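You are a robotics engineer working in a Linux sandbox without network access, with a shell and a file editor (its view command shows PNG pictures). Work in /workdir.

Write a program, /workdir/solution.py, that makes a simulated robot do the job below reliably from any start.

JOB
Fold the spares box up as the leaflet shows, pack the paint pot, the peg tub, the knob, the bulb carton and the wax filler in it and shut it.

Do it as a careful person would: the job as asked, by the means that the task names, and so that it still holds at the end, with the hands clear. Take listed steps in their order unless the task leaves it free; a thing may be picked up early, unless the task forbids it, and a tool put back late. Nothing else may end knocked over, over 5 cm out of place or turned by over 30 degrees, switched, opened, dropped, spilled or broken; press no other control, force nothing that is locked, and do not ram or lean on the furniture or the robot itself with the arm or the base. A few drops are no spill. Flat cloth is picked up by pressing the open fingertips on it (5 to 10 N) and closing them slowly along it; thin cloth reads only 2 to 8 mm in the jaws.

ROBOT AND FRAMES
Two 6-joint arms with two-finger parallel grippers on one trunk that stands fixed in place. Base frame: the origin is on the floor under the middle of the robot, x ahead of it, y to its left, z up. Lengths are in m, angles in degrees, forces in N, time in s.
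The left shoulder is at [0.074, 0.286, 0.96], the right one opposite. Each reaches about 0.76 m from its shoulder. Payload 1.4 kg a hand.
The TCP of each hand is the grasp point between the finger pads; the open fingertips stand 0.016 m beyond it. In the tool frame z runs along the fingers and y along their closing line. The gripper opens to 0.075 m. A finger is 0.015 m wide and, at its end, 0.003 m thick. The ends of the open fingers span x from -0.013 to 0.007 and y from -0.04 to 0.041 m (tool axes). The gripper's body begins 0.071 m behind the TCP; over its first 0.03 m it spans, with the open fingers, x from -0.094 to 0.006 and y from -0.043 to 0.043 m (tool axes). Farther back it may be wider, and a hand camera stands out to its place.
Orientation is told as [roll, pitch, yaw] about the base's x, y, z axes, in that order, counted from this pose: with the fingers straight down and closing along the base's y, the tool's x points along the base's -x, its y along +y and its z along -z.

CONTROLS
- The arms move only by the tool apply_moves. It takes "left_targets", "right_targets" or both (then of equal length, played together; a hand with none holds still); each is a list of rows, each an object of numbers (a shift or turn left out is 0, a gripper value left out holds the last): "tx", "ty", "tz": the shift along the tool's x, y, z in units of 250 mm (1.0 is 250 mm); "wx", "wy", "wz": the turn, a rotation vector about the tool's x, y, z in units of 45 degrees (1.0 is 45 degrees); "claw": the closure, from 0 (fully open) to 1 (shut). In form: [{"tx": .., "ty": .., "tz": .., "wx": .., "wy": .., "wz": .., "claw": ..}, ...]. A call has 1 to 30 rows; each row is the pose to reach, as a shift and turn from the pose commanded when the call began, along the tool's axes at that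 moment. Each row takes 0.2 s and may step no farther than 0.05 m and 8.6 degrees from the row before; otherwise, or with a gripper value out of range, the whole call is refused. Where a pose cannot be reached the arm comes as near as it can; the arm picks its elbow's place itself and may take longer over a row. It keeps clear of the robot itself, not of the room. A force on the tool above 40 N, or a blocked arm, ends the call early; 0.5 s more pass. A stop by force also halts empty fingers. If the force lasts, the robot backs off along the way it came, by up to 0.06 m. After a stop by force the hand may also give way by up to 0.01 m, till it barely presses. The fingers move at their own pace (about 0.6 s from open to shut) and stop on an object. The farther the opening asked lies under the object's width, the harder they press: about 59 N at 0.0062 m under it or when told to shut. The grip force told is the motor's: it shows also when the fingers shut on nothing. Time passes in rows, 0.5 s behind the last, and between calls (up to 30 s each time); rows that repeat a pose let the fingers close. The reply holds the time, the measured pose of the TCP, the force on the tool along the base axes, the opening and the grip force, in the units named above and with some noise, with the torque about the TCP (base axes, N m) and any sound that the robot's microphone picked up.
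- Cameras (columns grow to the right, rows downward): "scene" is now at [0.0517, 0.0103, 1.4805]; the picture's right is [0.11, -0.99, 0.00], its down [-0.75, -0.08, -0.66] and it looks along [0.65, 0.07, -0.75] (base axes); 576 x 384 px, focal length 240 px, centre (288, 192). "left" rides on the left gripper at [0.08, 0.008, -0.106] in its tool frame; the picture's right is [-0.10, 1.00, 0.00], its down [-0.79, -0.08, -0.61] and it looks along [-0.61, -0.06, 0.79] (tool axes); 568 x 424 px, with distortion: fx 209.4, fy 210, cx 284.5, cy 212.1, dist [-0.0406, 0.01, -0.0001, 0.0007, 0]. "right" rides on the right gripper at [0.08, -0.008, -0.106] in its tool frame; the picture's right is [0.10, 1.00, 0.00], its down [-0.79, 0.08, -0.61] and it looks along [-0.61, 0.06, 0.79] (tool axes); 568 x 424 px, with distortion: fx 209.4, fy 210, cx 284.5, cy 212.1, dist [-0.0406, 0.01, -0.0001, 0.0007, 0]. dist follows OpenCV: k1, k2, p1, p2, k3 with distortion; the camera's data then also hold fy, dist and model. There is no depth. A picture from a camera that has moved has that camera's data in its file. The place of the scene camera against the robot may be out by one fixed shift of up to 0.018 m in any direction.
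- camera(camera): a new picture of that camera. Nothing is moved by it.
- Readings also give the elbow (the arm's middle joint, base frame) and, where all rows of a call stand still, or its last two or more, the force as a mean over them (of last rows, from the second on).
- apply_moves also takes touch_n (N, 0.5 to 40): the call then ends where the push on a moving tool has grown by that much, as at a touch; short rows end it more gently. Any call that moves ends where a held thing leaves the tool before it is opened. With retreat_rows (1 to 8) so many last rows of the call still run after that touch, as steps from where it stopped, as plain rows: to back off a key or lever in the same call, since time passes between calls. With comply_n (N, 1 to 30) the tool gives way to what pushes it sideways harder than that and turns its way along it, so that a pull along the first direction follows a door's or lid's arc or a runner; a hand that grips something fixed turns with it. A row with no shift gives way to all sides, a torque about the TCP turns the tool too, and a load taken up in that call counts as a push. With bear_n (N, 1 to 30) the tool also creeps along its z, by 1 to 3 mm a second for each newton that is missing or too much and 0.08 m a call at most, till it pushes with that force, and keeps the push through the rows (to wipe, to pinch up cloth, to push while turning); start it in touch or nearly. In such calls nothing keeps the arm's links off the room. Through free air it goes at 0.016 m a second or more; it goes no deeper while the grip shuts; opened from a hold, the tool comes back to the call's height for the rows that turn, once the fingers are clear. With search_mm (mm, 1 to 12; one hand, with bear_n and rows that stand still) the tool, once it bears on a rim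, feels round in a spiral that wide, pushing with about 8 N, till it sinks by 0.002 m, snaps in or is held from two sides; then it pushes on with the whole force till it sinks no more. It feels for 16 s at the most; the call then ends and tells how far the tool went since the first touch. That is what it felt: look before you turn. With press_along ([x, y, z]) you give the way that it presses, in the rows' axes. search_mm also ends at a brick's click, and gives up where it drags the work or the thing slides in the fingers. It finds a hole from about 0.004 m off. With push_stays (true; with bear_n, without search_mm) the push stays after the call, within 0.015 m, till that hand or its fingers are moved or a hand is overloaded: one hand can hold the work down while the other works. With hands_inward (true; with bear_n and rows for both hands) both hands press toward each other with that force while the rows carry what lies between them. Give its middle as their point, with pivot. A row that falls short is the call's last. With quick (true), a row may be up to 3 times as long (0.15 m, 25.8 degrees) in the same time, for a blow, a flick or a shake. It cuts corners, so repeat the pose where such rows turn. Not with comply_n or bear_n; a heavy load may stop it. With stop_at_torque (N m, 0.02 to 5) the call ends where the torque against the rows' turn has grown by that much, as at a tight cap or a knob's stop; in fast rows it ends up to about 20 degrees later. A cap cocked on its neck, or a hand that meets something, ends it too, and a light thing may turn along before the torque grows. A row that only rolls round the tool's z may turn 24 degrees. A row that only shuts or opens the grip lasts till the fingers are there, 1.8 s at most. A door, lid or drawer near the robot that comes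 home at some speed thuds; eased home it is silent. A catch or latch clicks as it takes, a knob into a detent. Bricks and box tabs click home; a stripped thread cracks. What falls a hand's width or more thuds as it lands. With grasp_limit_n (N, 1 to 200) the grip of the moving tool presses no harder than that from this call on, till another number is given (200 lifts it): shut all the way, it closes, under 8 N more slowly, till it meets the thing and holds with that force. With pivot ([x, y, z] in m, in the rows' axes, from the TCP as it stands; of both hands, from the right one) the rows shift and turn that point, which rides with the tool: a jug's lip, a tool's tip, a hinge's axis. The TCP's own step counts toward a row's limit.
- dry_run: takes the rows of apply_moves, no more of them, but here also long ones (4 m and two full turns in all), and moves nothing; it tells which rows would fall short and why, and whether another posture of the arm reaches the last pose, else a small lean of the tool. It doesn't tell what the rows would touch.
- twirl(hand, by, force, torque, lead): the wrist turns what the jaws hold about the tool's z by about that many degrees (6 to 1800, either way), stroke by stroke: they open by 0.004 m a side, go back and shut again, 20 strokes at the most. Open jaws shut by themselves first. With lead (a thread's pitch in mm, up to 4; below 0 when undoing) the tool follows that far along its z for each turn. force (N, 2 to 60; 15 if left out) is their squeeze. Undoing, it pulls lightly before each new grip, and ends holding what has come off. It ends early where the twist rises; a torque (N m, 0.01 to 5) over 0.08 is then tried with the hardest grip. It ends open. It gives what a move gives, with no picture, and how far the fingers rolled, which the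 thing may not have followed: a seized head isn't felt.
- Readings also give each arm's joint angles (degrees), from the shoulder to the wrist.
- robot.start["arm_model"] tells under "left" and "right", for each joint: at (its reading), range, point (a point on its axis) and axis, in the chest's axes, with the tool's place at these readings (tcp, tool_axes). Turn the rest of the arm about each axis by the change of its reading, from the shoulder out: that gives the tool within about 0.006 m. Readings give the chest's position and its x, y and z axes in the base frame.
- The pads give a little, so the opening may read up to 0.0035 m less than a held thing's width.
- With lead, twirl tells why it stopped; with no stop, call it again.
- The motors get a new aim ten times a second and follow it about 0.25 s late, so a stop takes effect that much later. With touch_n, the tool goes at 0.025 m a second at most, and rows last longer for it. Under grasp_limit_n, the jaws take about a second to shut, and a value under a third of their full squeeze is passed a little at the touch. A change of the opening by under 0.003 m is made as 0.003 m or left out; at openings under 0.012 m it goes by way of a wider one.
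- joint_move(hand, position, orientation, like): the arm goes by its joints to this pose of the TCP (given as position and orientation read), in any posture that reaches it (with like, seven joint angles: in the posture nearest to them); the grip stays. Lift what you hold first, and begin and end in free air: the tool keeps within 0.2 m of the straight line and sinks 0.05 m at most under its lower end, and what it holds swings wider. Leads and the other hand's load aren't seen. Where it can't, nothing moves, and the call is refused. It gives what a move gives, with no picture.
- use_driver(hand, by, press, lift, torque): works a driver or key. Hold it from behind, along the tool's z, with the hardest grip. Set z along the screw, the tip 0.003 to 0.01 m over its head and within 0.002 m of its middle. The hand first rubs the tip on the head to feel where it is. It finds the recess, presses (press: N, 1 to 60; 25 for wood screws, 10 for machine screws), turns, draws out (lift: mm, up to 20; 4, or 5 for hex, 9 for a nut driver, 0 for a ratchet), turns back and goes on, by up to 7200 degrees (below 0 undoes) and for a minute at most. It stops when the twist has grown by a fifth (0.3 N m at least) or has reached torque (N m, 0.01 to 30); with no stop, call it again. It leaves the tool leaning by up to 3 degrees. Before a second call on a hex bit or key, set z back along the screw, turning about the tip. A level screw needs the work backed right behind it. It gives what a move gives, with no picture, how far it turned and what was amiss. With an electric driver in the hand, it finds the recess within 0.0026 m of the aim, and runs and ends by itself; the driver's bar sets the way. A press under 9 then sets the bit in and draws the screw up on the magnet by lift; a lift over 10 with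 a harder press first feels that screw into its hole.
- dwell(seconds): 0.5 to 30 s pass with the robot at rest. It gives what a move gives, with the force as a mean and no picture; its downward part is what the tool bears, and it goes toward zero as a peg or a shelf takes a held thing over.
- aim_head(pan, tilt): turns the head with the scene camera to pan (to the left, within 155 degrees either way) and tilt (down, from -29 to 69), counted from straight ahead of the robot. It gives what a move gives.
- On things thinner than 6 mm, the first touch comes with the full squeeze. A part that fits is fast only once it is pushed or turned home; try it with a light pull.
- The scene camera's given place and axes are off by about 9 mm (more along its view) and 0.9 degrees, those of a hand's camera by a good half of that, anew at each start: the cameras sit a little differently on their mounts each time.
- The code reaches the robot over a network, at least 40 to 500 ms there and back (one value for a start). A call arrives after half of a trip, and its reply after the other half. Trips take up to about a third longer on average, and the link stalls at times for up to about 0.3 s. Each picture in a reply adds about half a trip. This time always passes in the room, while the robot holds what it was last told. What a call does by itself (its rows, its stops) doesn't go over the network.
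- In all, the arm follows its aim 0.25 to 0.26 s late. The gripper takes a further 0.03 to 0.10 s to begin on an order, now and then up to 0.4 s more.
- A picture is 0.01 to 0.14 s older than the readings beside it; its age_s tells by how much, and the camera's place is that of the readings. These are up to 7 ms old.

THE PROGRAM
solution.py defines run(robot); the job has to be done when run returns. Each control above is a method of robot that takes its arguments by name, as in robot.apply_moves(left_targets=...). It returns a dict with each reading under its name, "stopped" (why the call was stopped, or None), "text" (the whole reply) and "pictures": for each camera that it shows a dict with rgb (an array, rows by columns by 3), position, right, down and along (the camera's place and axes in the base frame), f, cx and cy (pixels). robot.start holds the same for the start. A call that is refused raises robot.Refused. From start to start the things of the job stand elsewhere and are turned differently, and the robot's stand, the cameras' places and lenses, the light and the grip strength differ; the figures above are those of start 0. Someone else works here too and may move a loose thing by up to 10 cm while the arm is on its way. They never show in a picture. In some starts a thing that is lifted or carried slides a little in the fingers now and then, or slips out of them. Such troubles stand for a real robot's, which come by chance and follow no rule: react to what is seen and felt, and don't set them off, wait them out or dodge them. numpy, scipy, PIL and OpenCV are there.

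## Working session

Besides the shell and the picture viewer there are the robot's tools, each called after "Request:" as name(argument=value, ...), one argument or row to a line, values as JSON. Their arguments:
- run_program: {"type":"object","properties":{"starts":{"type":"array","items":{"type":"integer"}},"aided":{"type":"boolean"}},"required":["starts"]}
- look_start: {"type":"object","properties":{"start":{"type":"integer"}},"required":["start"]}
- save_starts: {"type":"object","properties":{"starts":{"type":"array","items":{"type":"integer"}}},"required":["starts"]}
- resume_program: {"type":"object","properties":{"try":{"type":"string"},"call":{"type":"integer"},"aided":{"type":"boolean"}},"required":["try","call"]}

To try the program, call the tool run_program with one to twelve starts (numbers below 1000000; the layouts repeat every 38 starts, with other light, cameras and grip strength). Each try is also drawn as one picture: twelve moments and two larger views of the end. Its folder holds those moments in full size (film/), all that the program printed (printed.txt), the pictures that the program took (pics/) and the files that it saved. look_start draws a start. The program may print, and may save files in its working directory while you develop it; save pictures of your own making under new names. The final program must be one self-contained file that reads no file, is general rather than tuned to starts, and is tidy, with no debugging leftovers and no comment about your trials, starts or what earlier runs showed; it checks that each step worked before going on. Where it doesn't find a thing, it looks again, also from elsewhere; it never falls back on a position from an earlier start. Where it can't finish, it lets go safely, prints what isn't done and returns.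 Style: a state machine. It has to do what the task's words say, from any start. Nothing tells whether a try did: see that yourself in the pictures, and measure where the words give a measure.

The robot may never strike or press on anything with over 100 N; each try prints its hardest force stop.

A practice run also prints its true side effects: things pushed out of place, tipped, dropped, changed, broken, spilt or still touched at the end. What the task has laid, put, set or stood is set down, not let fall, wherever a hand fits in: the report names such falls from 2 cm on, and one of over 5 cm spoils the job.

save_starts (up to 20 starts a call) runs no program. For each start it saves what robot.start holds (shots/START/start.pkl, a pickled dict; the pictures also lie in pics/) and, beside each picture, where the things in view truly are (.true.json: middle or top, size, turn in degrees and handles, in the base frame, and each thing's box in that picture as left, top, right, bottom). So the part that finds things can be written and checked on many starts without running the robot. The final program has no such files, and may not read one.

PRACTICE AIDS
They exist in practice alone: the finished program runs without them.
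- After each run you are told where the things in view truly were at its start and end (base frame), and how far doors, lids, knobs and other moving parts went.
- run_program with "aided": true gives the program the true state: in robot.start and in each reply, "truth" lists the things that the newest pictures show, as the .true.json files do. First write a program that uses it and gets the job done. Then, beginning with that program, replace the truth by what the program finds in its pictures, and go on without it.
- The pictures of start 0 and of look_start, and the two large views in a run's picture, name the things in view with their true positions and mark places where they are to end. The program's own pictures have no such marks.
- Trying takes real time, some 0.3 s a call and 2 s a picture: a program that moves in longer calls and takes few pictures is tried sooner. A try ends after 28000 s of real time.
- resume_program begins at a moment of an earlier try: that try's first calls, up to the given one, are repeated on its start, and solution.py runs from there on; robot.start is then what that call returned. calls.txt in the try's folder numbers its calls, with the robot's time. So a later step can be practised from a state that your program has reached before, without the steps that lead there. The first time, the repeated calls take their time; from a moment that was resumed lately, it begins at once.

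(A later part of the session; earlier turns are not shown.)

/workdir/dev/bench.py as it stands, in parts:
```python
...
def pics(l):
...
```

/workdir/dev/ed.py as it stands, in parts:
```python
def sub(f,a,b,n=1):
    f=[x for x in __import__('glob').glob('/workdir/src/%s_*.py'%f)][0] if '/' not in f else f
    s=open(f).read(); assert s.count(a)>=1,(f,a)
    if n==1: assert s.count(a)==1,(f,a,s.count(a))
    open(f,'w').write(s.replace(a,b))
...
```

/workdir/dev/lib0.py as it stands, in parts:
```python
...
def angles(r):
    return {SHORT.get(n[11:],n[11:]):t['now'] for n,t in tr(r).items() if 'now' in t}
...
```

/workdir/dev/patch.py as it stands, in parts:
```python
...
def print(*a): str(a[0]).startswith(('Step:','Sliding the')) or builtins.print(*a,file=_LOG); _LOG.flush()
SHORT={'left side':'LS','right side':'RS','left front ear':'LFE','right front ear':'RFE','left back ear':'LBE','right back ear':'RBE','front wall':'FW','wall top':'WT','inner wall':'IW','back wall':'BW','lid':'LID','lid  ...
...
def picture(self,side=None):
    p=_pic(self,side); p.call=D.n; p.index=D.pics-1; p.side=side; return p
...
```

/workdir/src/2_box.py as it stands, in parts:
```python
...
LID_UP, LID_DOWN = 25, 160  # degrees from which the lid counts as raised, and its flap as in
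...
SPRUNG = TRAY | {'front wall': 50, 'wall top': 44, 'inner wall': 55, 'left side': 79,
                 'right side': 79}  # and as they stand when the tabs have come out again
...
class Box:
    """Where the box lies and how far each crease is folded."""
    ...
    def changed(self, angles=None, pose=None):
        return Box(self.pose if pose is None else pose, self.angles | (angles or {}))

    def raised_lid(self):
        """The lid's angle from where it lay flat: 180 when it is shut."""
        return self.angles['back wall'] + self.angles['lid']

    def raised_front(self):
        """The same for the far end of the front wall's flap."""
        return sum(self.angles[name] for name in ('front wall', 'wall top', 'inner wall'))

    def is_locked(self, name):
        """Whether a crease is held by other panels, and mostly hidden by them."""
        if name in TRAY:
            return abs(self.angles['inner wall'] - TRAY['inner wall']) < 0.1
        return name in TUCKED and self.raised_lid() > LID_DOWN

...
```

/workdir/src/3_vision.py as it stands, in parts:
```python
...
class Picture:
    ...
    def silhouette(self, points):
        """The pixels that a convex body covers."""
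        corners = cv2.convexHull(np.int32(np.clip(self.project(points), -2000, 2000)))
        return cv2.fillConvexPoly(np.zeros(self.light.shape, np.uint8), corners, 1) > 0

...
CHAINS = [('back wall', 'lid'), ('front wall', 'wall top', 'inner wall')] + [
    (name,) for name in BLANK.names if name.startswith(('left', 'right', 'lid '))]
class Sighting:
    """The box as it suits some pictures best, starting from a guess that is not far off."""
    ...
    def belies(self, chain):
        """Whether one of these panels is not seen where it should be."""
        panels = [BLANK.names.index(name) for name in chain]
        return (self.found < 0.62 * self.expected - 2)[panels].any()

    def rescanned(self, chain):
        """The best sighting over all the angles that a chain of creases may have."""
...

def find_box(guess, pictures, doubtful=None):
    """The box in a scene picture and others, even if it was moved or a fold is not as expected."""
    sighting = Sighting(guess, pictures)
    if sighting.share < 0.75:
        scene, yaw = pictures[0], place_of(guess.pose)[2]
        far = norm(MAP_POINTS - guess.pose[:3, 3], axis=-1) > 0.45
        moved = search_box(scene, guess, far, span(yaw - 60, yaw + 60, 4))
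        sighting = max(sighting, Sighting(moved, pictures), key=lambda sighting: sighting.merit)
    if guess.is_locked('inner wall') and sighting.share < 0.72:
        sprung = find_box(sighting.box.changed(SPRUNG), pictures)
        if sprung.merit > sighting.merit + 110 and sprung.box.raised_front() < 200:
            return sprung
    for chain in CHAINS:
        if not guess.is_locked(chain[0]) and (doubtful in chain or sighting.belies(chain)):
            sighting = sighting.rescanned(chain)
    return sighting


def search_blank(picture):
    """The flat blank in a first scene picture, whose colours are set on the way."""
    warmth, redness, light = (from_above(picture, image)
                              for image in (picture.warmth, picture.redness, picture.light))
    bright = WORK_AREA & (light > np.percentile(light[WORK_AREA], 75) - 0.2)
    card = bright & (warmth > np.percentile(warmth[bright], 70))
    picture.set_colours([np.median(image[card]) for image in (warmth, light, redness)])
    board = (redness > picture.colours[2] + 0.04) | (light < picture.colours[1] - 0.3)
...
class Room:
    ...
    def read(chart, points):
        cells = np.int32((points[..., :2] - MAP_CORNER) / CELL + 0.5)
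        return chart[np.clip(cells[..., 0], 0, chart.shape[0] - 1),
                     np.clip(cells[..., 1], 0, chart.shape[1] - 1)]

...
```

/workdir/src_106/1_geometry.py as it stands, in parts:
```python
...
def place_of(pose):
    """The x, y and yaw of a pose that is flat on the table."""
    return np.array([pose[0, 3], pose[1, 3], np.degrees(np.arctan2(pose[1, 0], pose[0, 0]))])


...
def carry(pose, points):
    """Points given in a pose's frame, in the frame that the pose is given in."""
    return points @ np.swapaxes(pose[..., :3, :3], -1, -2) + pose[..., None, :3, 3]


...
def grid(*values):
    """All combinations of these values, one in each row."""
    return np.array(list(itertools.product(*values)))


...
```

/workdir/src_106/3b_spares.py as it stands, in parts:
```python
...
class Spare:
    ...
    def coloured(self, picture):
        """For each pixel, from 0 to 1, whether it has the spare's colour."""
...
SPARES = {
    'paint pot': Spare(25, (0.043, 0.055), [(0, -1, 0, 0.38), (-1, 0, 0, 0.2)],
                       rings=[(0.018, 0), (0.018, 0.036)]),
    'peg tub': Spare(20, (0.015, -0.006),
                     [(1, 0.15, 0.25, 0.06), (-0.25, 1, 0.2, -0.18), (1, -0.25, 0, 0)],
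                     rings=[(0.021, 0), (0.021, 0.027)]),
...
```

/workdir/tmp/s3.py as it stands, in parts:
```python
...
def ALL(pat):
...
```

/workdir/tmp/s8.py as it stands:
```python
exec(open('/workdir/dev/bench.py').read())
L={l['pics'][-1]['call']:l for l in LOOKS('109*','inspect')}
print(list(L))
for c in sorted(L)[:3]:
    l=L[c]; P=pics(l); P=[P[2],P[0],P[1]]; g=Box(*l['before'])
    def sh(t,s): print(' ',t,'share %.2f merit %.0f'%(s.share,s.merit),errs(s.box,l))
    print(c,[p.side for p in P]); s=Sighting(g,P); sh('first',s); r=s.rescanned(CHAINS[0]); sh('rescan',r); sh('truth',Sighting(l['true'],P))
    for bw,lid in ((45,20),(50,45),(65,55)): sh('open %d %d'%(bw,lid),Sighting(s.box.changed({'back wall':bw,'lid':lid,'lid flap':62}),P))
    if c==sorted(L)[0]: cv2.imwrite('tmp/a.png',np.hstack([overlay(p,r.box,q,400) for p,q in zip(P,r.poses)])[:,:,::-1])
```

```bash
cd /workdir; cat > tmp/s9.py <<'E'
exec(open('/workdir/tmp/s3.py').read().split("if __name__")[0])
def cover(box,P):
    out=[]
    inner=grid((-0.06,0.06),(-0.09,0.09),[0.05])
    for p in P:
        m=p.silhouette(carry(box.pose,inner))
        out.append([round(float((s.coloured(p)[m]>0.7).mean()) if m.any() else -1,3) for s in SPARES.values()])
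    return out
for pat in ('109*','107*','104*'):
    for l in ALL(pat):
        a=Box(*l['after'])
        if l['kind']!='inspect' or a.raised_lid()<120: continue
        P=pics(l); A=l['truth'][1]
        print(l['name'],'seen %.0f+%.0f'%(a.angles['back wall'],a.angles['lid']),'true %.0f'%(A.get('back wall',0)+A.get('lid',0)),[p.side for p in P],cover(a,P),flush=True)
E
timeout 200 python3 tmp/s9.py; timeout 200 python3 tmp/s8.py
```

```text
109_s195#947 seen 103+76 true 105 [1, -1, None] [[0.0, 0.0, 0.0, 0.0, 0.0], [0.0, 0.0, 0.0, 0.0, 0.0], [0.041, 0.071, 0.03, 0.09, 0.085]]
109_s195#964 seen 103+77 true 100 [1, -1, None] [[0.0, 0.0, 0.0, 0.0, 0.0], [0.0, 0.0, 0.0, 0.0, 0.0], [0.041, 0.073, 0.029, 0.093, 0.085]]
109_s195#1051 seen 90+88 true 182 [-1, 1, None] [[0.0, 0.0, 0.0, 0.0, 0.0], [0.0, 0.0, 0.0, 0.0, 0.0], [0.0, 0.0, 0.0, 0.0, 0.0]]
109_s195#1070 seen 89+89 true 0 [-1, 1, None] [[0.0, 0.0, 0.0, 0.0, 0.0], [0.0, 0.0, 0.0, 0.0, 0.0], [0.0, 0.0, 0.0, 0.0, 0.0]]
109_s195#1089 seen 88+89 true 0 [-1, 1, None] [[0.0, 0.0, 0.0, 0.0, 0.0], [0.0, 0.0, 0.0, 0.0, 0.0], [0.0, 0.0, 0.0, 0.0, 0.0]]
107_s195#1012 seen 87+92 true 0 [1, -1, None] [[0.0, 0.0, 0.0, 0.0, 0.0], [0.0, 0.0, 0.0, 0.0, 0.0], [0.0, 0.0, 0.0, 0.0, 0.0]]
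107_s195#1028 seen 85+94 true 0 [1, -1, None] [[0.0, 0.0, 0.0, 0.0, 0.0], [0.0, 0.0, 0.0, 0.0, 0.0], [0.0, 0.0, 0.0, 0.0, 0.0]]
107_s195#1044 seen 84+94 true 0 [1, -1, None] [[0.0, 0.0, 0.0, 0.0, 0.0], [0.0, 0.0, 0.0, 0.0, 0.0], [0.0, 0.0, 0.0, 0.0, 0.0]]
107_s195#1060 seen 84+94 true 0 [1, -1, None] [[0.0, 0.0, 0.0, 0.0, 0.0], [0.0, 0.0, 0.0, 0.0, 0.0], [0.0, 0.0, 0.0, 0.0, 0.0]]
107_s195#1076 seen 85+94 true 182 [-1, 1, None] [[0.0, 0.0, 0.0, 0.0, 0.0], [0.0, 0.0, 0.0, 0.0, 0.0], [0.0, 0.0, 0.0, 0.0, 0.0]]
107_s195#1092 seen 82+97 true 0 [1, -1, None] [[0.0, 0.0, 0.0, 0.0, 0.0], [0.0, 0.0, 0.0, 0.0, 0.0], [0.0, 0.0, 0.0, 0.0, 0.0]]
107_s195#1108 seen 83+95 true 0 [-1, 1, None] [[0.0, 0.0, 0.0, 0.0, 0.0], [0.0, 0.0, 0.0, 0.0, 0.0], [0.0, 0.0, 0.0, 0.0, 0.0]]
107_s195#1124 seen 84+94 true 0 [1, -1, None] [[0.0, 0.0, 0.0, 0.0, 0.0], [0.0, 0.0, 0.0, 0.0, 0.0], [0.0, 0.0, 0.0, 0.0, 0.0]]
107_s195#1140 seen 84+95 true 182 [-1, 1, None] [[0.0, 0.0, 0.0, 0.0, 0.0], [0.0, 0.0, 0.0, 0.0, 0.0], [0.0, 0.0, 0.0, 0.0, 0.0]]
107_s195#1156 seen 84+94 true 182 [-1, 1, None] [[0.0, 0.0, 0.0, 0.0, 0.0], [0.0, 0.0, 0.0, 0.0, 0.0], [0.0, 0.0, 0.0, 0.0, 0.0]]
107_s195#1172 seen 88+91 true 0 [-1, 1, None] [[0.0, 0.0, 0.0, 0.0, 0.0], [0.0, 0.0, 0.0, 0.0, 0.0], [0.0, 0.0, 0.0, 0.0, 0.0]]
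107_s195#1191 seen 88+91 true 0 [-1, 1, None] [[0.0, 0.0, 0.0, 0.0, 0.0], [0.0, 0.0, 0.0, 0.0, 0.0], [0.0, 0.0, 0.0, 0.0, 0.0]]
107_s228#897 seen 89+90 true 0 [1, -1, None] [[0.0, 0.0, 0.0, 0.0, 0.0], [0.0, 0.0, 0.0, 0.0, 0.0], [0.0, 0.0, 0.0, 0.0, 0.0]]
107_s228#916 seen 87+92 true 0 [-1, 1, None] [[0.0, 0.0, 0.0, 0.0, 0.0], [0.0, 0.0, 0.0, 0.0, 0.0], [0.0, 0.0, 0.0, 0.0, 0.0]]
107_s231#1014 seen 91+89 true 0 [-1, 1, None] [[0.0, 0.0, 0.0, 0.0, 0.0], [0.0, 0.0, 0.0, 0.0, 0.0], [0.0, 0.0, 0.0, 0.0, 0.0]]
107_s231#1033 seen 88+91 true 0 [-1, 1, None] [[0.0, 0.0, 0.0, 0.0, 0.0], [0.0, 0.0, 0.0, 0.0, 0.0], [0.0, 0.0, 0.0, 0.0, 0.0]]
107_s233#1045 seen 87+92 true 0 [1, -1, None] [[0.0, 0.0, 0.0, 0.0, 0.0], [0.0, 0.0, 0.0, 0.0, 0.0], [0.0, 0.0, 0.0, 0.0, 0.0]]
107_s233#1061 seen 85+94 true 182 [-1, 1, None] [[0.0, 0.0, 0.0, 0.0, 0.0], [0.0, 0.0, 0.0, 0.0, 0.0], [0.0, 0.0, 0.0, 0.0, 0.0]]
107_s233#1077 seen 85+94 true 0 [1, -1, None] [[0.0, 0.0, 0.0, 0.0, 0.0], [0.0, 0.0, 0.0, 0.0, 0.0], [0.0, 0.0, 0.0, 0.0, 0.0]]
107_s233#1093 seen 87+99 true 0 [1, -1, None] [[0.0, 0.0, 0.0, 0.0, 0.0], [0.0, 0.0, 0.0, 0.0, 0.0], [0.0, 0.0, 0.0, 0.0, 0.0]]
107_s233#1112 seen 87+91 true 0 [-1, 1, None] [[0.0, 0.0, 0.0, 0.0, 0.0], [0.0, 0.0, 0.0, 0.0, 0.0], [0.0, 0.0, 0.0, 0.0, 0.0]]
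107_s248#1105 seen 90+88 true 0 [-1, 1, None] [[0.0, 0.0, 0.0, 0.0, 0.0], [0.0, 0.0, 0.0, 0.0, 0.0], [0.0, 0.0, 0.0, 0.0, 0.0]]
107_s248#1124 seen 91+88 true 0 [-1, 1, None] [[0.0, 0.0, 0.0, 0.0, 0.0], [0.0, 0.0, 0.0, 0.0, 0.0], [0.0, 0.0, 0.0, 0.0, 0.0]]
107_s258#1456 seen 89+88 true 0 [-1, 1, None] [[0.0, 0.0, 0.0, 0.0, 0.0], [0.0, 0.0, 0.0, 0.0, 0.0], [0.0, 0.0, 0.0, 0.0, 0.0]]
107_s258#1475 seen 90+88 true 0 [-1, 1, None] [[0.0, 0.0, 0.0, 0.0, 0.0], [0.0, 0.0, 0.0, 0.0, 0.0], [0.0, 0.0, 0.0, 0.0, 0.0]]
107_s261#1032 seen 89+89 true 182 [-1, 1, None] [[0.0, 0.0, 0.0, 0.0, 0.0], [0.0, 0.0, 0.0, 0.0, 0.0], [0.0, 0.0, 0.0, 0.0, 0.0]]
107_s261#1051 seen 87+88 true 0 [-1, 1, None] [[0.0, 0.0, 0.0, 0.0, 0.0], [0.0, 0.0, 0.0, 0.0, 0.0], [0.0, 0.0, 0.0, 0.0, 0.0]]
107_s264#1081 seen 87+91 true 0 [-1, 1, None] [[0.0, 0.0, 0.0, 0.0, 0.0], [0.0, 0.0, 0.0, 0.0, 0.0], [0.0, 0.0, 0.0, 0.0, 0.0]]
107_s264#1097 seen 87+92 true 0 [1, -1, None] [[0.0, 0.0, 0.0, 0.0, 0.0], [0.0, 0.0, 0.0, 0.0, 0.0], [0.0, 0.0, 0.0, 0.0, 0.0]]
107_s264#1113 seen 87+92 true 0 [1, -1, None] [[0.0, 0.0, 0.0, 0.0, 0.0], [0.0, 0.0, 0.0, 0.0, 0.0], [0.0, 0.0, 0.0, 0.0, 0.0]]
107_s264#1129 seen 88+91 true 182 [-1, 1, None] [[0.0, 0.0, 0.0, 0.0, 0.0], [0.0, 0.0, 0.0, 0.0, 0.0], [0.0, 0.0, 0.0, 0.0, 0.0]]
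107_s264#1145 seen 87+92 true 0 [1, -1, None] [[0.0, 0.0, 0.0, 0.0, 0.0], [0.0, 0.0, 0.0, 0.0, 0.0], [0.0, 0.0, 0.0, 0.0, 0.0]]
107_s264#1161 seen 87+92 true 0 [1, -1, None] [[0.0, 0.0, 0.0, 0.0, 0.0], [0.0, 0.0, 0.0, 0.0, 0.0], [0.0, 0.0, 0.0, 0.0, 0.0]]
107_s264#1177 seen 87+92 true 0 [1, -1, None] [[0.0, 0.0, 0.0, 0.0, 0.0], [0.0, 0.0, 0.0, 0.0, 0.0], [0.0, 0.0, 0.0, 0.0, 0.0]]
107_s264#1193 seen 87+92 true 0 [1, -1, None] [[0.0, 0.0, 0.0, 0.0, 0.0], [0.0, 0.0, 0.0, 0.0, 0.0], [0.0, 0.0, 0.0, 0.0, 0.0]]
107_s264#1209 seen 86+92 true 0 [1, -1, None] [[0.0, 0.0, 0.0, 0.0, 0.0], [0.0, 0.0, 0.0, 0.0, 0.0], [0.0, 0.0, 0.0, 0.0, 0.0]]
107_s264#1225 seen 87+92 true 0 [1, -1, None] [[0.0, 0.0, 0.0, 0.0, 0.0], [0.0, 0.0, 0.0, 0.0, 0.0], [0.0, 0.0, 0.0, 0.0, 0.0]]
107_s264#1241 seen 87+92 true 0 [1, -1, None] [[0.0, 0.0, 0.0, 0.0, 0.0], [0.0, 0.0, 0.0, 0.0, 0.0], [0.0, 0.0, 0.0, 0.0, 0.0]]
107_s264#1257 seen 87+92 true 181 [-1, 1, None] [[0.0, 0.0, 0.0, 0.0, 0.0], [0.0, 0.0, 0.0, 0.0, 0.0], [0.0, 0.0, 0.0, 0.0, 0.0]]
107_s264#1273 seen 88+91 true 0 [1, -1, None] [[0.0, 0.0, 0.0, 0.0, 0.0], [0.0, 0.0, 0.0, 0.0, 0.0], [0.0, 0.0, 0.0, 0.0, 0.0]]
107_s264#1289 seen 88+91 true 182 [-1, 1, None] [[0.0, 0.0, 0.0, 0.0, 0.0], [0.0, 0.0, 0.0, 0.0, 0.0], [0.0, 0.0, 0.0, 0.0, 0.0]]
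107_s264#1305 seen 87+92 true 183 [-1, 1, None] [[0.0, 0.0, 0.0, 0.0, 0.0], [0.0, 0.0, 0.0, 0.0, 0.0], [0.0, 0.0, 0.0, 0.0, 0.0]]
107_s264#1321 seen 87+92 true 0 [1, -1, None] [[0.0, 0.0, 0.0, 0.0, 0.0], [0.0, 0.0, 0.0, 0.0, 0.0], [0.0, 0.0, 0.0, 0.0, 0.0]]
107_s264#1337 seen 86+93 true 0 [1, -1, None] [[0.0, 0.0, 0.0, 0.0, 0.0], [0.0, 0.0, 0.0, 0.0, 0.0], [0.0, 0.0, 0.0, 0.0, 0.0]]
107_s264#1353 seen 86+93 true 0 [1, -1, None] [[0.0, 0.0, 0.0, 0.0, 0.0], [0.0, 0.0, 0.0, 0.0, 0.0], [0.0, 0.0, 0.0, 0.0, 0.0]]
107_s264#1369 seen 88+91 true 0 [1, -1, None] [[0.0, 0.0, 0.0, 0.0, 0.0], [0.0, 0.0, 0.0, 0.0, 0.0], [0.0, 0.0, 0.0, 0.0, 0.0]]
107_s264#1388 seen 87+92 true 0 [-1, 1, None] [[0.0, 0.0, 0.0, 0.0, 0.0], [0.0, 0.0, 0.0, 0.0, 0.0], [0.0, 0.0, 0.0, 0.0, 0.0]]
107_s271#1135 seen 89+87 true 182 [1, -1, None] [[0.0, 0.0, 0.0, 0.0, 0.0], [0.0, 0.0, 0.0, 0.0, 0.0], [0.0, 0.0, 0.0, 0.0, 0.0]]
107_s271#1154 seen 89+88 true 0 [-1, 1, None] [[0.0, 0.0, 0.0, 0.0, 0.0], [0.0, 0.0, 0.0, 0.0, 0.0], [0.0, 0.0, 0.0, 0.0, 0.0]]
104_s168#898 seen 85+93 true 0 [1, -1, None] [[0.0, 0.0, 0.0, 0.0, 0.0], [0.0, 0.0, 0.0, 0.0, 0.0], [0.0, 0.0, 0.0, 0.0, 0.0]]
104_s168#917 seen 86+93 true 0 [1, -1, None] [[0.0, 0.0, 0.0, 0.0, 0.0], [0.0, 0.0, 0.0, 0.0, 0.0], [0.0, 0.0, 0.0, 0.0, 0.0]]
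104_s169#896 seen 88+85 true 0 [1, -1, None] [[0.0, 0.0, 0.0, 0.0, 0.0], [0.0, 0.0, 0.0, 0.0, 0.0], [0.0, 0.0, 0.0, 0.0, 0.0]]
104_s169#915 seen 87+93 true 0 [-1, 1, None] [[0.0, 0.0, 0.0, 0.0, 0.0], [0.0, 0.0, 0.0, 0.0, 0.0], [0.0, 0.0, 0.0, 0.0, 0.0]]
104_s170#861 seen 90+83 true 0 [-1, 1, None] [[0.0, 0.0, 0.0, 0.0, 0.0], [0.0, 0.0, 0.0, 0.0, 0.0], [0.0, 0.0, 0.0, 0.0, 0.0]]
104_s170#880 seen 90+85 true 0 [-1, 1, None] [[0.0, 0.0, 0.0, 0.0, 0.0], [0.0, 0.0, 0.0, 0.0, 0.0], [0.0, 0.0, 0.0, 0.0, 0.0]]
104_s173#878 seen 90+90 true 0 [-1, 1, None] [[0.0, 0.0, 0.0, 0.0, 0.0], [0.0, 0.0, 0.0, 0.0, 0.0], [0.0, 0.0, 0.0, 0.0, 0.0]]
104_s173#897 seen 88+91 true 0 [-1, 1, None] [[0.0, 0.0, 0.0, 0.0, 0.0], [0.0, 0.0, 0.0, 0.0, 0.0], [0.0, 0.0, 0.0, 0.0, 0.0]]
104_s174#938 seen 89+83 true 0 [-1, 1, None] [[0.0, 0.0, 0.0, 0.0, 0.0], [0.0, 0.0, 0.0, 0.0, 0.0], [0.0, 0.0, 0.0, 0.0, 0.0]]
104_s174#954 seen 90+82 true 0 [1, -1, None] [[0.0, 0.0, 0.0, 0.0, 0.0], [0.0, 0.0, 0.0, 0.0, 0.0], [0.0, 0.0, 0.0, 0.0, 0.0]]
104_s174#973 seen 90+82 true 0 [-1, 1, None] [[0.0, 0.0, 0.0, 0.0, 0.0], [0.0, 0.0, 0.0, 0.0, 0.0], [0.0, 0.0, 0.0, 0.0, 0.0]]
104_s174#992 seen 89+82 true 0 [-1, 1, None] [[0.0, 0.0, 0.0, 0.0, 0.0], [0.0, 0.0, 0.0, 0.0, 0.0], [0.0, 0.0, 0.0, 0.0, 0.0]]
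104_s174#1011 seen 90+83 true 0 [-1, 1, None] [[0.0, 0.0, 0.0, 0.0, 0.0], [0.0, 0.0, 0.0, 0.0, 0.0], [0.0, 0.0, 0.0, 0.0, 0.0]]
104_s174#1027 seen 87+86 true 0 [-1, 1, None] [[0.0, 0.0, 0.0, 0.0, 0.0], [0.0, 0.0, 0.0, 0.0, 0.0], [0.0, 0.0, 0.0, 0.0, 0.0]]
104_s174#1046 seen 84+86 true 0 [1, -1, None] [[0.0, 0.0, 0.0, 0.0, 0.0], [0.0, 0.0, 0.0, 0.0, 0.0], [0.0, 0.0, 0.0, 0.0, 0.0]]
104_s174#1065 seen 84+94 true 0 [1, -1, None] [[0.0, 0.0, 0.0, 0.0, 0.0], [0.0, 0.0, 0.0, 0.0, 0.0], [0.0, 0.0, 0.0, 0.0, 0.0]]
104_s179#912 seen 88+91 true 0 [-1, 1, None] [[0.0, 0.0, 0.0, 0.0, 0.0], [0.0, 0.0, 0.0, 0.0, 0.0], [0.0, 0.0, 0.0, 0.0, 0.0]]
104_s179#931 seen 87+92 true 0 [-1, 1, None] [[0.0, 0.0, 0.0, 0.0, 0.0], [0.0, 0.0, 0.0, 0.0, 0.0], [0.0, 0.0, 0.0, 0.0, 0.0]]
104_s181#818 seen 88+91 true 0 [-1, 1, None] [[0.0, 0.0, 0.0, 0.0, 0.0], [0.0, 0.0, 0.0, 0.0, 0.0], [0.0, 0.0, 0.0, 0.0, 0.0]]
104_s181#837 seen 88+91 true 0 [-1, 1, None] [[0.0, 0.0, 0.0, 0.0, 0.0], [0.0, 0.0, 0.0, 0.0, 0.0], [0.0, 0.0, 0.0, 0.0, 0.0]]
104_s183#902 seen 89+90 true 0 [-1, 1, None] [[0.0, 0.0, 0.0, 0.0, 0.0], [0.0, 0.0, 0.0, 0.0, 0.0], [0.0, 0.0, 0.0, 0.0, 0.0]]
104_s183#921 seen 88+91 true 0 [-1, 1, None] [[0.0, 0.0, 0.0, 0.0, 0.0], [0.0, 0.0, 0.0, 0.0, 0.0], [0.0, 0.0, 0.0, 0.0, 0.0]]
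[947, 964, 980, 996, 1051]
947 [None, 1, -1]
  first share 0.75 merit 332 -6 -3 -0.1 LID=52(+24) TK=58(+30) BW=52(+51)
  rescan share 0.75 merit 332 -6 -3 -0.1 LID=52(+24) TK=58(+30) BW=52(+51)
  truth share 0.73 merit 335 -5 -4 -0.0 RW=87(+6) LS=89(+5) WT=80(-12)
  open 45 20 share 0.60 merit 166 -3 -3 -0.1 RBE=86(+16) LID=52(-48) TK=58(-11)
  open 50 45 share 0.72 merit 332 -4 -3 -0.0 RW=87(+5) RBE=86(+7)
  open 65 55 share 0.55 merit 119 -5 -5 -0.2 RW=87(-6) RBE=86(+12) LID=52(+16) TK=58(-8)
964 [None, 1, -1]
  first share 0.77 merit 344 -7 -2 -0.1 LID=52(+25) TK=63(+25) BW=48(+55)
  rescan share 0.73 merit 349 -5 -2 -0.1 RBE=86(+5)
  truth share 0.75 merit 370 -6 -4 -0.1 RW=87(+5) LS=89(+5) WT=80(-13)
  open 45 20 share 0.73 merit 351 -5 -2 -0.1 RBE=86(+5)
  open 50 45 share 0.73 merit 349 -5 -2 -0.1 
  open 65 55 share 0.51 merit 73 -6 -7 -0.2 RBE=86(+13) LID=52(+30)
980 [None, -1, 1]
  first share 0.65 merit 181 -7 -2 -0.7 LID=49(+28) TK=64(+24) BW=39(+66)
  rescan share 0.78 merit 400 -6 -2 -0.6 
  truth share 0.80 merit 412 -4 -2 -0.7 WT=80(-11) LFE=90(-9)
  open 45 20 share 0.78 merit 400 -6 -2 -0.6 
  open 50 45 share 0.78 merit 401 -6 -2 -0.6 
  open 65 55 share 0.56 merit 137 -6 3 -0.5 LBE=86(+12) LID=49(+17) LW=86(+7)
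```

```bash
cd /workdir; sed -n 385,476p src/6_folds.py; cat dev/ed.py; cat dev/off.py | head -20
```

```text
    do.move(side, [rod(0, y=0.15, off=-0.007), rod(0, y=0.085, off=-0.007)], step=0.012)
    do.move(-side, [raised(hold, -0.012)])
    do.lever(side, [rod(angle) for angle in span(6, 87, 2)], 0.015, 12)
    do.wait(SET_TIME)
    do.move(side, [*(rod(angle, off=0.01) for angle in (80, 60, 40)), rod(35, y=0.17, off=0.02)])
    do.expect({'back wall': 42, 'lid': 2})
    let_go(do, -side, hold, 0.03)


def astride(side, point, gap, lean, pitch=20):
    """Jaws that close along the box's x, with the front fingertip at a point."""
    pose = shift(*point) @ leaning(side, lean, pitch, -90 * side)
    return pose @ shift(y=np.sign(pose[0, 1]) * gap / 2)


def push_lid(do, side, pitch, last):
    """Push the lid from behind till it has been raised by this angle. Returns the hand's pose."""
    def rod(angle, off=0.003):
        x, y = (np.interp(angle, (70, 115), ends) for ends in ((0.22, 0.225), (0.075, 0.035)))
        return behind_lid(side, angle, x, pitch, y, off, crease)

    first, crease = do.box.raised_lid(), do.angle('lid')
    do.move(side, [rod(first, 0.035)])
    do.lever(side, [rod(angle) for angle in span(min(first, last) - 8, last, 2)], 0.02, 8)
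    return rod


def shut_lid(do, side, pitch, lean):
    """Crease the lid while the other hand holds the box, bring it over, and tuck its flap in."""
    def beside_lid():
        return behind_lid(side, do.box.raised_lid(), 0.22, pitch, 0.15, 0.035, do.angle('lid'))

    if do.angle('lid') < 10:
        hold = front_grip(-side, 40, 0.06)
        do.reach(side, beside_lid(), 0.0)
        take(do, -side, hold, 0.035, DOUBLE_WALL)
        do.look(side)
        rod = push_lid(do, side, pitch, 127)
        do.wait(3)
        do.move(side, [rod(angle, 0.012) for angle in span(120, 60, 12)])
        do.expect({'back wall': 48, 'lid': 15})
        do.move(side, [beside_lid()])
        do.move(-side, [hold])
        let_go(do, -side, hold, 0.03)
    do.reach(side, beside_lid(), 0.0)
    stop = astride(-side, (-0.081, side * 0.03, 0.02), 0, lean, 40)
    do.reach(-side, shift(-0.02, 0, 0.04) @ stop, 0.0)
    do.look(-side)
    do.move(-side, [shift(-0.01) @ stop, stop], step=0.01)
    rod = push_lid(do, side, pitch, 153)
    do.expect({'back wall': 89, 'lid': max(64, do.angle('lid'))})
    tuck_flap(do, side, lean, stop, rod(153, 0.04))


def tuck_flap(do, side, lean, stop, clear):
    """One finger keeps the lid down and the other bends the flap in behind the front wall, while
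    the other hand backs the box up. The flap's spring then holds the lid shut."""
    def jaws_at(x, z, gap=0.038):
        return astride(-side, (x, -side * 0.01, z), gap, lean)

    backing = astride(side, (0.089, side * 0.01, 0.025), 0, 25, 0)
    do.move(-side, [shift(-0.035) @ stop, jaws_at(-0.125, 0.14), jaws_at(-0.075, 0.145)], 0.038)
    do.look(-side)
    do.move(-side, [jaws_at(-0.072, 0.115), jaws_at(-0.073, 0.088)], step=0.01)
    do.move(side, [clear, shift(0.025, 0, 0.07) @ backing, shift(0.02) @ backing])
    do.move(side, [backing], step=0.008)
    do.steer(-side, [jaws_at(*at) for at in ((-0.065, 0.085), (-0.057, 0.081), (-0.057, 0.071),
                                             (-0.058, 0.061), (-0.059, 0.053))], 0.012)
    do.move(-side, [jaws_at(-0.075, 0.055), jaws_at(-0.09, 0.052)], step=0.008)
    do.press(-side, jaws_at(-0.09, 0.037), 5)
    do.wait(SET_TIME)
    do.expect(SHUT)
    do.move(side, [shift(0.02) @ backing, shift(0.025, 0, 0.07) @ backing])
    do.move(-side, [jaws_at(-0.09, 0.04), jaws_at(-0.095, 0.11)], step=0.01)


def press_lid(do, side, pitch, lean):
    """Press a lid whose flap is in all the way down, and then the rim of the front wall."""
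    lid, rim = (shift(x, side * 0.01, z) @ leaning(side, lean, pitch)
                for x, z in ((-0.05, 0.047), (-0.071, 0.05)))
    do.reach(side, raised(lid, 0.07), 0.0)
    do.look(side)
    for pose, force in ((lid, 6), (rim, 13)):
        do.move(side, [raised(pose, 0.025), raised(pose, 0.003)], step=0.01)
        do.press(side, pose, force)
        do.wait(SET_TIME)
        do.pressed_down(side, pose, 0.01)
        do.move(side, [pose, raised(pose, 0.025)], step=0.01)
    do.expect(SHUT)
    do.move(side, [raised(rim, 0.07)])


def sub(f,a,b,n=1):
    f=[x for x in __import__('glob').glob('/workdir/src/%s_*.py'%f)][0] if '/' not in f else f
    s=open(f).read(); assert s.count(a)>=1,(f,a)
    if n==1: assert s.count(a)==1,(f,a,s.count(a))
    open(f,'w').write(s.replace(a,b))
def between(f,a,b,new):
    f=[x for x in __import__('glob').glob('/workdir/src/%s_*.py'%f)][0] if '/' not in f else f
    s=open(f).read(); assert s.count(a)==1,(f,a,s.count(a)); i=s.index(a); j=s.index(b,i+1) if b else len(s)
    open(f,'w').write(s[:i]+new+s[j:])
"""offline helpers: exec the program's source parts + load collected data"""
import glob, pickle, sys, time
for _f in sorted(glob.glob('/workdir/src/[0-9]*.py')): exec(compile(open(_f).read(),_f,'exec'))
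np.set_printoptions(precision=4, suppress=True, linewidth=200)
RUNS={int(d.split('start')[1]):d for d in glob.glob('/workdir/runs/05[5-8]_*')}
def loadrun(d):
    out=pickle.load(open(d+'/data.pkl','rb')); fs=[f for f in sorted(glob.glob(d+'/pics/*.png')) if '000_' not in f]
    for o,f in zip(out,fs): o['pic']['rgb']=cv2.imread(f)[:,:,::-1]; o['file']=f
    return out
def told(d):
    T=shift(*(np.array(d['position'])-[0,0,.74])); T[:3,:3]=Rotation.from_matrix(np.array([d['right'],d['down'],d['along']]).T).as_matrix(); return T
def truebox(truth):
    b=next(t for t in truth if t['name']=='spares box'); return Box(placed(*b['centre'][:2],b['yaw']+90))
def tile(ims,cols,out='/workdir/tmp/a.png'):
    H=max(i.shape[0] for i in ims);W=max(i.shape[1] for i in ims); M=np.zeros((H*((len(ims)+cols-1)//cols),W*cols,3),np.uint8)
    for k,i in enumerate(ims): M[k//cols*H:k//cols*H+i.shape[0],k%cols*W:k%cols*W+i.shape[1]]=i
    cv2.imwrite(out,M[:,:,::-1])
```

```bash
cd /workdir; cat > /tmp/e.py <<'E'
exec(open('/workdir/dev/ed.py').read())
sub('3','''    if guess.is_locked('inner wall') and sighting.share < 0.72:
        sprung = find_box(sighting.box.changed(SPRUNG), pictures)
        if sprung.merit > sighting.merit + 110 and sprung.box.raised_front() < 200:
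            return sprung
    for chain in CHAINS:
        if not guess.is_locked(chain[0]) and (doubtful in chain or sighting.belies(chain)):
            sighting = sighting.rescanned(chain)
    return sighting
''','''    for chain in CHAINS:
        if not guess.is_locked(chain[0]) and (doubtful in chain or sighting.belies(chain)):
            sighting = sighting.rescanned(chain)
    if sighting.box.raised_lid() > LID_DOWN and shows_spares(scene, sighting.box):
        opens = [sighting.box.changed({'back wall': wall, 'lid': lid, 'lid flap': 62})
                 for wall, lid in grid((40, 52), (20, 35, 50))]
        sighting = max((Sighting(box, pictures) for box in opens), key=lambda seen: seen.merit)
    if guess.is_locked('inner wall') and sighting.share < 0.72:
        sprung = find_box(sighting.box.changed(SPRUNG), pictures)
        if sprung.merit > sighting.merit + 110 and sprung.box.angles['front wall'] < 70:
            return sprung
    return sighting
''')
sub('3','''    sighting = Sighting(guess, pictures)
    if sighting.share < 0.75:
        scene, yaw = pictures[0], place_of(guess.pose)[2]
''','''    sighting, scene = Sighting(guess, pictures), pictures[0]
    if sighting.share < 0.75:
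        yaw = place_of(guess.pose)[2]
''')
sub('3','''def find_box(guess''','''def shows_spares(picture, box):
    """Whether spares show where a shut lid would lie. By its edges, an open box can look shut."""
    lid = picture.silhouette(carry(box.pose, grid((-0.06, 0.06), (-0.09, 0.09), [0.05])))
    coloured = sum((spare.coloured(picture)[lid] > 0.7).sum() for spare in SPARES.values())
    return coloured > 0.08 * lid.sum()


def find_box(guess''')
E
python3 /tmp/e.py; cat > tmp/s10.py <<'E'
exec(open('/workdir/tmp/s3.py').read().split("if __name__")[0])
def show(l,doubt):
    P=pics(l); P=[P[2],P[0],P[1]]; g=Box(*l['before']); t=time.time(); s=find_box(g,P,doubt); A=l['truth'][1]; a=s.box.angles
    print(l['name'],'share %.2f'%s.share,' '.join('%s=%.0f/%s'%(SHORT[k],a[k],'%.0f'%A[k] if k in A else '-') for k in ('front wall','wall top','inner wall','back wall','lid','lid flap')),'%.1fs'%(time.time()-t),flush=True)
for l in ALL('109*'):
    if l['kind']=='inspect' and l['pics'][-1]['call'] in (947,964,980,1051): show(l,'lid')
n=0
for l in ALL('107_start254'):
    if l['kind']=='inspect' and Box(*l['before']).is_locked('inner wall') and l['truth'][1].get('inner wall',100)<90 and n<3: n+=1; show(l,None)
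E
timeout 250 python3 tmp/s10.py; grep -v '^ ' runs/107_start264/printed.txt | tail -32 | cut -c1-150
```

```text
109_s195#947 share 0.72 FW=90/90 WT=79/80 IW=101/99 BW=51/52 LID=53/52 TK=61/58 4.5s
109_s195#964 share 0.73 FW=90/- WT=79/80 IW=101/99 BW=48/48 LID=51/52 TK=68/63 3.3s
109_s195#980 share 0.78 FW=90/- WT=79/80 IW=101/99 BW=37/39 LID=50/49 TK=66/64 3.0s
109_s195#1051 share 0.91 FW=95/90 WT=43/80 IW=44/99 BW=90/89 LID=88/93 TK=88/87 3.3s
107_s254#687 share 0.90 FW=46/52 WT=47/44 IW=58/56 BW=-0/0 LID=1/- TK=71/- 2.7s
107_s254#711 share 0.85 FW=5/18 WT=87/43 IW=18/54 BW=2/-0 LID=2/- TK=69/- 9.3s
107_s254#727 share 0.86 FW=9/18 WT=83/43 IW=18/54 BW=3/- LID=0/- TK=69/- 8.8s
```

```bash
cd /workdir; tail -30 runs/107_start264/printed.txt | cut -c1-170; dev/build final; awk 'length>100' solution.py | wc -l; python3 -m pyflakes solution.py 2>&1 | head; wc solution.py; grep -n "OPT\|truth\|open(" solution.py | head
```

```text
0
python3.13: No module named pyflakes
  2831  15749 136800 solution.py
158:    """Closed-form kinematics of one arm, and what lies between its readings and the truth."""
```

```bash
cd /workdir; ls runs/107_start264 | head -20; tail -45 runs/107_start264/log.txt 2>/dev/null | cut -c1-170
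```

```text
calls.txt
film
film.png
log.txt
looks.pkl
moves.pkl
piclist.txt
pics
printed.txt
solution.py
state_040.pkl
state_047.pkl
state_078.pkl
state_085.pkl
state_1074.pkl
state_1081.pkl
state_1090.pkl
state_1097.pkl
state_1106.pkl
state_1113.pkl
 inspect #1081 (0.489 0.094 5.7)  
  choose room 28 (0.475 0.089 0) 1 0 10
 inspect #1097 (0.496 0.087 1.9)  
  choose room 28 (0.475 0.108 0) 1 0 10
 look #1100 (0.500 0.085 1.9)  
 inspect #1113 (0.503 0.087 -2.0)  
  choose room 28 (0.475 0.108 0) 1 0 10
 inspect #1129 (0.503 0.096 0.2) err -3 -2 0.2   
  choose room 28 (0.475 0.108 0) 1 0 10
 inspect #1145 (0.508 0.092 -3.5)  
  choose room 28 (0.475 0.089 -8) 1 0 10
 look #1148 (0.512 0.092 -3.6) BW=84 
 inspect #1161 (0.515 0.078 -7.8) BW=87 
  choose room 28 (0.475 0.070 -8) 1 0 10
 inspect #1177 (0.513 0.068 -8.4)  
  choose room 28 (0.475 0.070 -8) 1 0 10
 inspect #1193 (0.515 0.057 -9.8)  
  choose room 28 (0.475 0.070 -8) 1 0 10
 inspect #1209 (0.506 0.061 -6.0)  
  choose room 28 (0.475 0.070 -8) 1 0 10
 inspect #1225 (0.513 0.053 -9.4)  
  choose room 28 (0.475 0.089 -8) 1 0 10
 inspect #1241 (0.513 0.065 -7.9) BW=87 
  choose room 28 (0.457 0.070 -8) 1 0 10
 inspect #1257 (0.501 0.063 -2.0) err -3 -1 0.1   
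  choose room 28 (0.457 0.070 0) 1 0 10
 inspect #1273 (0.501 0.059 -1.5)  
  choose room 28 (0.457 0.050 0) 1 0 10
 inspect #1289 (0.499 0.047 0.2) err -4 -2 0.1   
  choose room 28 (0.457 0.050 0) 1 0 10
 inspect #1305 (0.498 0.039 0.2) err -3 -2 0.1   
  choose room 28 (0.457 0.031 0) 1 0 10
 inspect #1321 (0.498 0.024 -1.1) BW=87 LID=92 
  choose room 28 (0.457 0.031 0) 1 0 10
 inspect #1337 (0.497 0.015 -1.6)  
  choose room 28 (0.457 0.012 0) 1 0 10
 inspect #1353 (0.497 0.001 -2.3)  
  choose room 28 (0.457 -0.007 0) 1 0 10
 inspect #1369 (0.488 -0.013 1.0) BW=88 LID=91 
  choose room 28 (0.457 -0.007 0) 1 0 10
== pressing #1369 t=3083 (0.488 -0.013 1.0) 1 0 10
 look #1372 (0.493 -0.012 0.8)  
 inspect #1388 (0.489 -0.012 1.0)  
Done: the box is folded, packed and shut.
END #1388 t=3142 cpu=233
```

```bash
cd /workdir; rm -rf src_110; cp -r src src_110; cp solution.py solution_110.py
```

```text
(no output)
```

Request:
run_program(
  starts=[272,275,278,281,284,287,290,293,296,299,302,305],
  aided=false,
)

```text
start 272: the program ran to its end; ended at 2084 s after 972 calls; force stops 0; side effects: none; picture: runs/110_start272/film.png
truly, at the start (base frame, m): spares box middle [0.36, 0.025, 0.741], turned -104.0 degrees; paint pot middle [0.669, -0.222, 0.77], turned -80.0 degrees; spares box inside top [0.362, 0.024, 0.743], turned -104.0 degrees; peg tub middle [0.662, -0.309, 0.765], turned -80.0 degrees; knob middle [0.583, -0.238, 0.766], turned -80.0 degrees; bulb carton middle [0.569, -0.324, 0.768], turned -72.0 degrees; wax filler middle [0.486, -0.276, 0.762], turned -85.0 degrees; spares box front wall middle [0.263, 0.049, 0.741], turned to -0.0 degrees (shut 90.0, open 0.0); spares box wall top middle [0.237, 0.056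, 0.741], turned to -0.0 degrees (shut 90.0, open 0.0); spares box inner wall middle [0.211, 0.063, 0.741], turned to -0.0 degrees (shut 90.0, open 0.0); spares box right front ear middle [0.229, -0.076, 0.741], turned to -0.0 degrees (shut 90.0, open 0.0); spares box right side middle [0.328, -0.101, 0.741], turned to 0.0 degrees (shut 90.0, open 0.0); spares box left front ear middle [0.293, 0.176, 0.741], turned to -0.0 degrees (shut 90.0, open 0.0); spares box left side middle [0.392, 0.151, 0.741], turned to 0.0 degrees (shut 90.0, open 0.0); spares box back wall middle [0.457, 0.0, 0.741], turned to -0.0 degrees (shut 90.0, open 0.0); spares box right back ear middle [0.424, -0.126, 0.741], turned to 0.0 degrees (shut 90.0, open 0.0)
truly, at the end (base frame, m): spares box inside top [0.471, 0.021, 0.743], turned -115.0 degrees
truly, parts that move: spares box front wall turns from 90 (shut) to 0 (open) degrees: -0 at the start, -0 to 91 on the way, 89.5 at the end; spares box wall top turns from 90 (shut) to 0 (open) degrees: -0 at the start, -0 to 98.6 on the way, 80.3 at the end; spares box inner wall turns from 90 (shut) to 0 (open) degrees: -0 at the start, -0 to 111.8 on the way, 98.7 at the end; spares box right front ear turns from 90 (shut) to 0 (open) degrees: -0 at the start, -0.8 to 137.6 on the way, 89.6 at the end; spares box right side turns from 90 (shut) to 0 (open) degrees: 0 at the start, 0 to 134.8 on the way, 89.7 at the end; spares box left front ear turns from 90 (shut) to 0 (open) degrees: -0 at the start, -1.4 to 138.2 on the way, 89.6 at the end; spares box left side turns from 90 (shut) to 0 (open) degrees: 0 at the start, 0 to 135.4 on the way, 89.7 at the end; spares box back wall turns from 90 (shut) to 0 (open) degrees: -0 at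 the start, -3 to 90.5 on the way, 87.5 at the end
Sliding the box for: left side.
Step: left side.
Step: right side.
Step: right side.
Step: left front ear.
Step: right back ear.
Step: right front ear.
Sliding the box for: left back ear.
Step: left back ear.
Step: front wall.
Sliding the box for: inner wall.
Step: inner wall.
Sliding the box for: lid flap.
Step: lid flap.
Sliding the box for: left lid wing.
Step: left lid wing.
Sliding the box for: right lid wing.
Step: right lid wing.
Sliding the box for: left lid wing further.
Step: left lid wing further.
Sliding the box for: right lid wing further.
Step: right lid wing further.
Sliding the box for: back wall.
Step: back wall.
Step: wax filler.
Step: knob.
Step: bulb carton.
Setback: the right arm was stopped: out of reach.
Step: bulb carton.
Step: paint pot.
Step: peg tub.
Sliding the box for: shutting.
Sliding the box for: shutting.
Sliding the box for: shutting.
Sliding the box for: shutting.
Step: shutting.
Step: pressing.
Done: the box is folded, packed and shut.

start 275: the program ran to its end; ended at 2088 s after 1004 calls; force stops 0; side effects: none; picture: runs/110_start275/film.png
truly, at the start (base frame, m): spares box middle [0.334, 0.22, 0.741], turned -62.0 degrees; paint pot middle [0.488, -0.136, 0.77], turned 99.0 degrees; spares box inside top [0.336, 0.221, 0.743], turned -62.0 degrees; peg tub middle [0.496, -0.049, 0.765], turned 99.0 degrees; knob middle [0.574, -0.122, 0.766], turned 99.0 degrees; bulb carton middle [0.59, -0.036, 0.768], turned 107.0 degrees; wax filler middle [0.672, -0.086, 0.762], turned 94.0 degrees; spares box right front ear middle [0.303, 0.057, 0.741], turned to -0.0 degrees (shut 90.0, open 0.0); spares box right side middle [0.394, 0.105, 0.741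], turned to 0.0 degrees (shut 90.0, open 0.0); spares box front wall middle [0.245, 0.174, 0.741], turned to -0.0 degrees (shut 90.0, open 0.0); spares box wall top middle [0.221, 0.161, 0.741], turned to -0.0 degrees (shut 90.0, open 0.0); spares box inner wall middle [0.198, 0.149, 0.741], turned to -0.0 degrees (shut 90.0, open 0.0); spares box right back ear middle [0.483, 0.151, 0.741], turned to 0.0 degrees (shut 90.0, open 0.0); spares box back wall middle [0.423, 0.266, 0.741], turned to -0.0 degrees (shut 90.0, open 0.0); spares box left front ear middle [0.183, 0.288, 0.741], turned to -0.0 degrees (shut 90.0, open 0.0); spares box left side middle [0.274, 0.335, 0.741], turned to 0.0 degrees (shut 90.0, open 0.0)
truly, at the end (base frame, m): spares box inside top [0.49, 0.139, 0.743], turned -60.0 degrees; spares box left side middle [0.436, 0.231, 0.765], turned to 89.7 degrees (shut 90.0, open 0.0); spares box left lid wing middle [0.442, 0.23, 0.767], turned to 87.8 degrees (shut 90.0, open 0.0)
truly, parts that move: spares box right front ear turns from 90 (shut) to 0 (open) degrees: -0 at the start, -2.3 to 137.8 on the way, 89.6 at the end; spares box right side turns from 90 (shut) to 0 (open) degrees: 0 at the start, -0.1 to 136.1 on the way, 89.7 at the end; spares box front wall turns from 90 (shut) to 0 (open) degrees: -0 at the start, -0 to 91 on the way, 89.5 at the end; spares box wall top turns from 90 (shut) to 0 (open) degrees: -0 at the start, -0 to 98.5 on the way, 81.2 at the end; spares box inner wall turns from 90 (shut) to 0 (open) degrees: -0 at the start, -0 to 111.7 on the way, 97.8 at the end; spares box right back ear turns from 90 (shut) to 0 (open) degrees: 0 at the start, -4 to 138.8 on the way, 90 at the end; spares box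 back wall turns from 90 (shut) to 0 (open) degrees: -0 at the start, -0.7 to 90.6 on the way, 87.5 at the end; spares box left front ear turns from 90 (shut) to 0 (open) degrees: -0 at the start, -1.3 to 138.2 on the way, 89.6 at the end
Sliding the box for: left side.
Sliding the box for: left side.
Sliding the box for: left side.
Step: left side.
Step: right side.
Sliding the box for: right side.
Step: right side.
Sliding the box for: left front ear.
Step: left front ear.
Step: left back ear.
Sliding the box for: right front ear.
Step: right front ear.
Sliding the box for: right back ear.
Step: right back ear.
Step: front wall.
Sliding the box for: inner wall.
Step: inner wall.
Sliding the box for: lid flap.
Step: lid flap.
Sliding the box for: left lid wing.
Step: left lid wing.
Sliding the box for: right lid wing.
Step: right lid wing.
Step: right lid wing further.
Sliding the box for: back wall.
Step: back wall.
Step: peg tub.
Step: paint pot.
Step: bulb carton.
Step: knob.
Setback: a move was stopped: stopped in row 5 (left hand): the held thing left the tool; the commanded pose is now the measured one.
Step: knob.
Step: wax filler.
Step: wax filler.
Sliding the box for: shutting.
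Step: shutting.
Step: pressing.
Done: the box is folded, packed and shut.

start 278: the program ran to its end; ended at 1438 s after 657 calls; force stops 0; side effects: none; picture: runs/110_start278/film.png
truly, at the start (base frame, m): spares box middle [0.418, 0.29, 0.741], turned -112.0 degrees; paint pot middle [0.639, -0.123, 0.77], turned -132.0 degrees; spares box inside top [0.42, 0.29, 0.743], turned -112.0 degrees; peg tub middle [0.567, -0.171, 0.765], turned -132.0 degrees; knob middle [0.575, -0.065, 0.766], turned -132.0 degrees; bulb carton middle [0.498, -0.106, 0.768], turned -124.0 degrees; wax filler middle [0.484, -0.011, 0.762], turned -137.0 degrees; spares box right side middle [0.369, 0.17, 0.741], turned to 0.0 degrees (shut 90.0, open 0.0); spares box right front ear middle [0.274, 0.208, 0.741], turned to -0.0 degrees (shut 90.0, open 0.0); spares box right back ear middle [0.462, 0.133, 0.741], turned to 0.0 degrees (shut 90.0, open 0.0); spares board middle [0.543, -0.093, 0.746], turned -132.0 degrees; spares box front wall middle [0.325, 0.328, 0.741], turned to -0.0 degrees (shut 90.0, open 0.0); spares box wall top middle [0.3, 0.338, 0.741], turned to -0.0 degrees (shut 90.0, open 0.0); spares box inner wall middle [0.276, 0.348, 0.741], turned to 0.0 degrees (shut 90.0, open 0.0); spares box right lid wing middle [0.557, 0.105, 0.741], turned to 0.0 degrees (shut 90.0, open 0.0); spares box back wall middle [0.511, 0.253, 0.741], turned to -0.0 degrees (shut 90.0, open 0.0)
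truly, at the end (base frame, m): spares box middle [0.373, 0.2, 0.741], turned -49.0 degrees; paint pot middle [0.639, -0.123, 0.77], turned -132.0 degrees; spares box inside top [0.375, 0.201, 0.743], turned -49.0 degrees; peg tub middle [0.567, -0.171, 0.765], turned -132.0 degrees; knob middle [0.575, -0.065, 0.766], turned -132.0 degrees; bulb carton middle [0.498, -0.106, 0.768], turned -124.0 degrees; wax filler middle [0.484, -0.011, 0.762], turned -137.0 degrees; spares box left back ear middle [0.377, 0.35, 0.764], turned to -1.8 degrees (shut 90.0, open 0.0); spares box left side middle [0.301, 0.285, 0.765], turned to 78.8 degrees (shut 90.0, open 0.0); spares box left lid wing middle [0.446, 0.42, 0.754], turned to 1.3 degrees (shut 90.0, open 0.0); spares box left front ear middle [0.261, 0.213, 0.77], turned to 81.7 degrees (shut 90.0, open 0.0); spares box back wall middle [0.45, 0.265, 0.744], turned to 6.8 degrees (shut 90.0, open 0.0); spares box lid middle [0.521, 0.327, 0.754], turned to -1.5 degrees (shut 90.0, open 0.0)
truly, parts that move: spares box right side turns from 90 (shut) to 0 (open) degrees: 0 at the start, 0 to 135.2 on the way, 64 at the end; spares box right front ear turns from 90 (shut) to 0 (open) degrees: -0 at the start, -1.2 to 138 on the way, 81 at the end; spares box right back ear turns from 90 (shut) to 0 (open) degrees: 0 at the start, -3.3 to 0.4 on the way, -1.4 at the end; spares box front wall turns from 90 (shut) to 0 (open) degrees: -0 at the start, -0 to 1.9 on the way, 0 at the end; spares box wall top turns from 90 (shut) to 0 (open) degrees: -0 at the start, -0 to -0 on the way, 0 at the end; spares box inner wall turns from 90 (shut) to 0 (open) degrees: 0 at the start, 0 to 0 on the way, -0 at the end; spares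 box right lid wing turns from 90 (shut) to 0 (open) degrees: 0 at the start, 0 to 1.4 on the way, 1.3 at the end; spares box back wall turns from 90 (shut) to 0 (open) degrees: -0 at the start, -0.7 to 22.4 on the way, 6.8 at the end
Sliding the box for: right side.
Step: right side.
Sliding the box for: left side.
Step: left side.
Step: left side.
Step: left side.
Step: left side.
Sliding the box for: left side.
Step: left side.
Step: right front ear.
Sliding the box for: left front ear.
Step: left front ear.
Sliding the box for: left back ear.
Step: left back ear.
Setback: the jaws read 20 mm where they should hold the card.
Step: left back ear.
Setback: the jaws read 19 mm where they should hold the card.
Step: left back ear.
Setback: the jaws read 19 mm where they should hold the card.
Step: left back ear.
Setback: the jaws read 22 mm where they should hold the card.
Step: left back ear.
Setback: the jaws read 20 mm where they should hold the card.
Step: left back ear.
Setback: the jaws read 22 mm where they should hold the card.
Sliding the box for: left back ear.
Step: left back ear.
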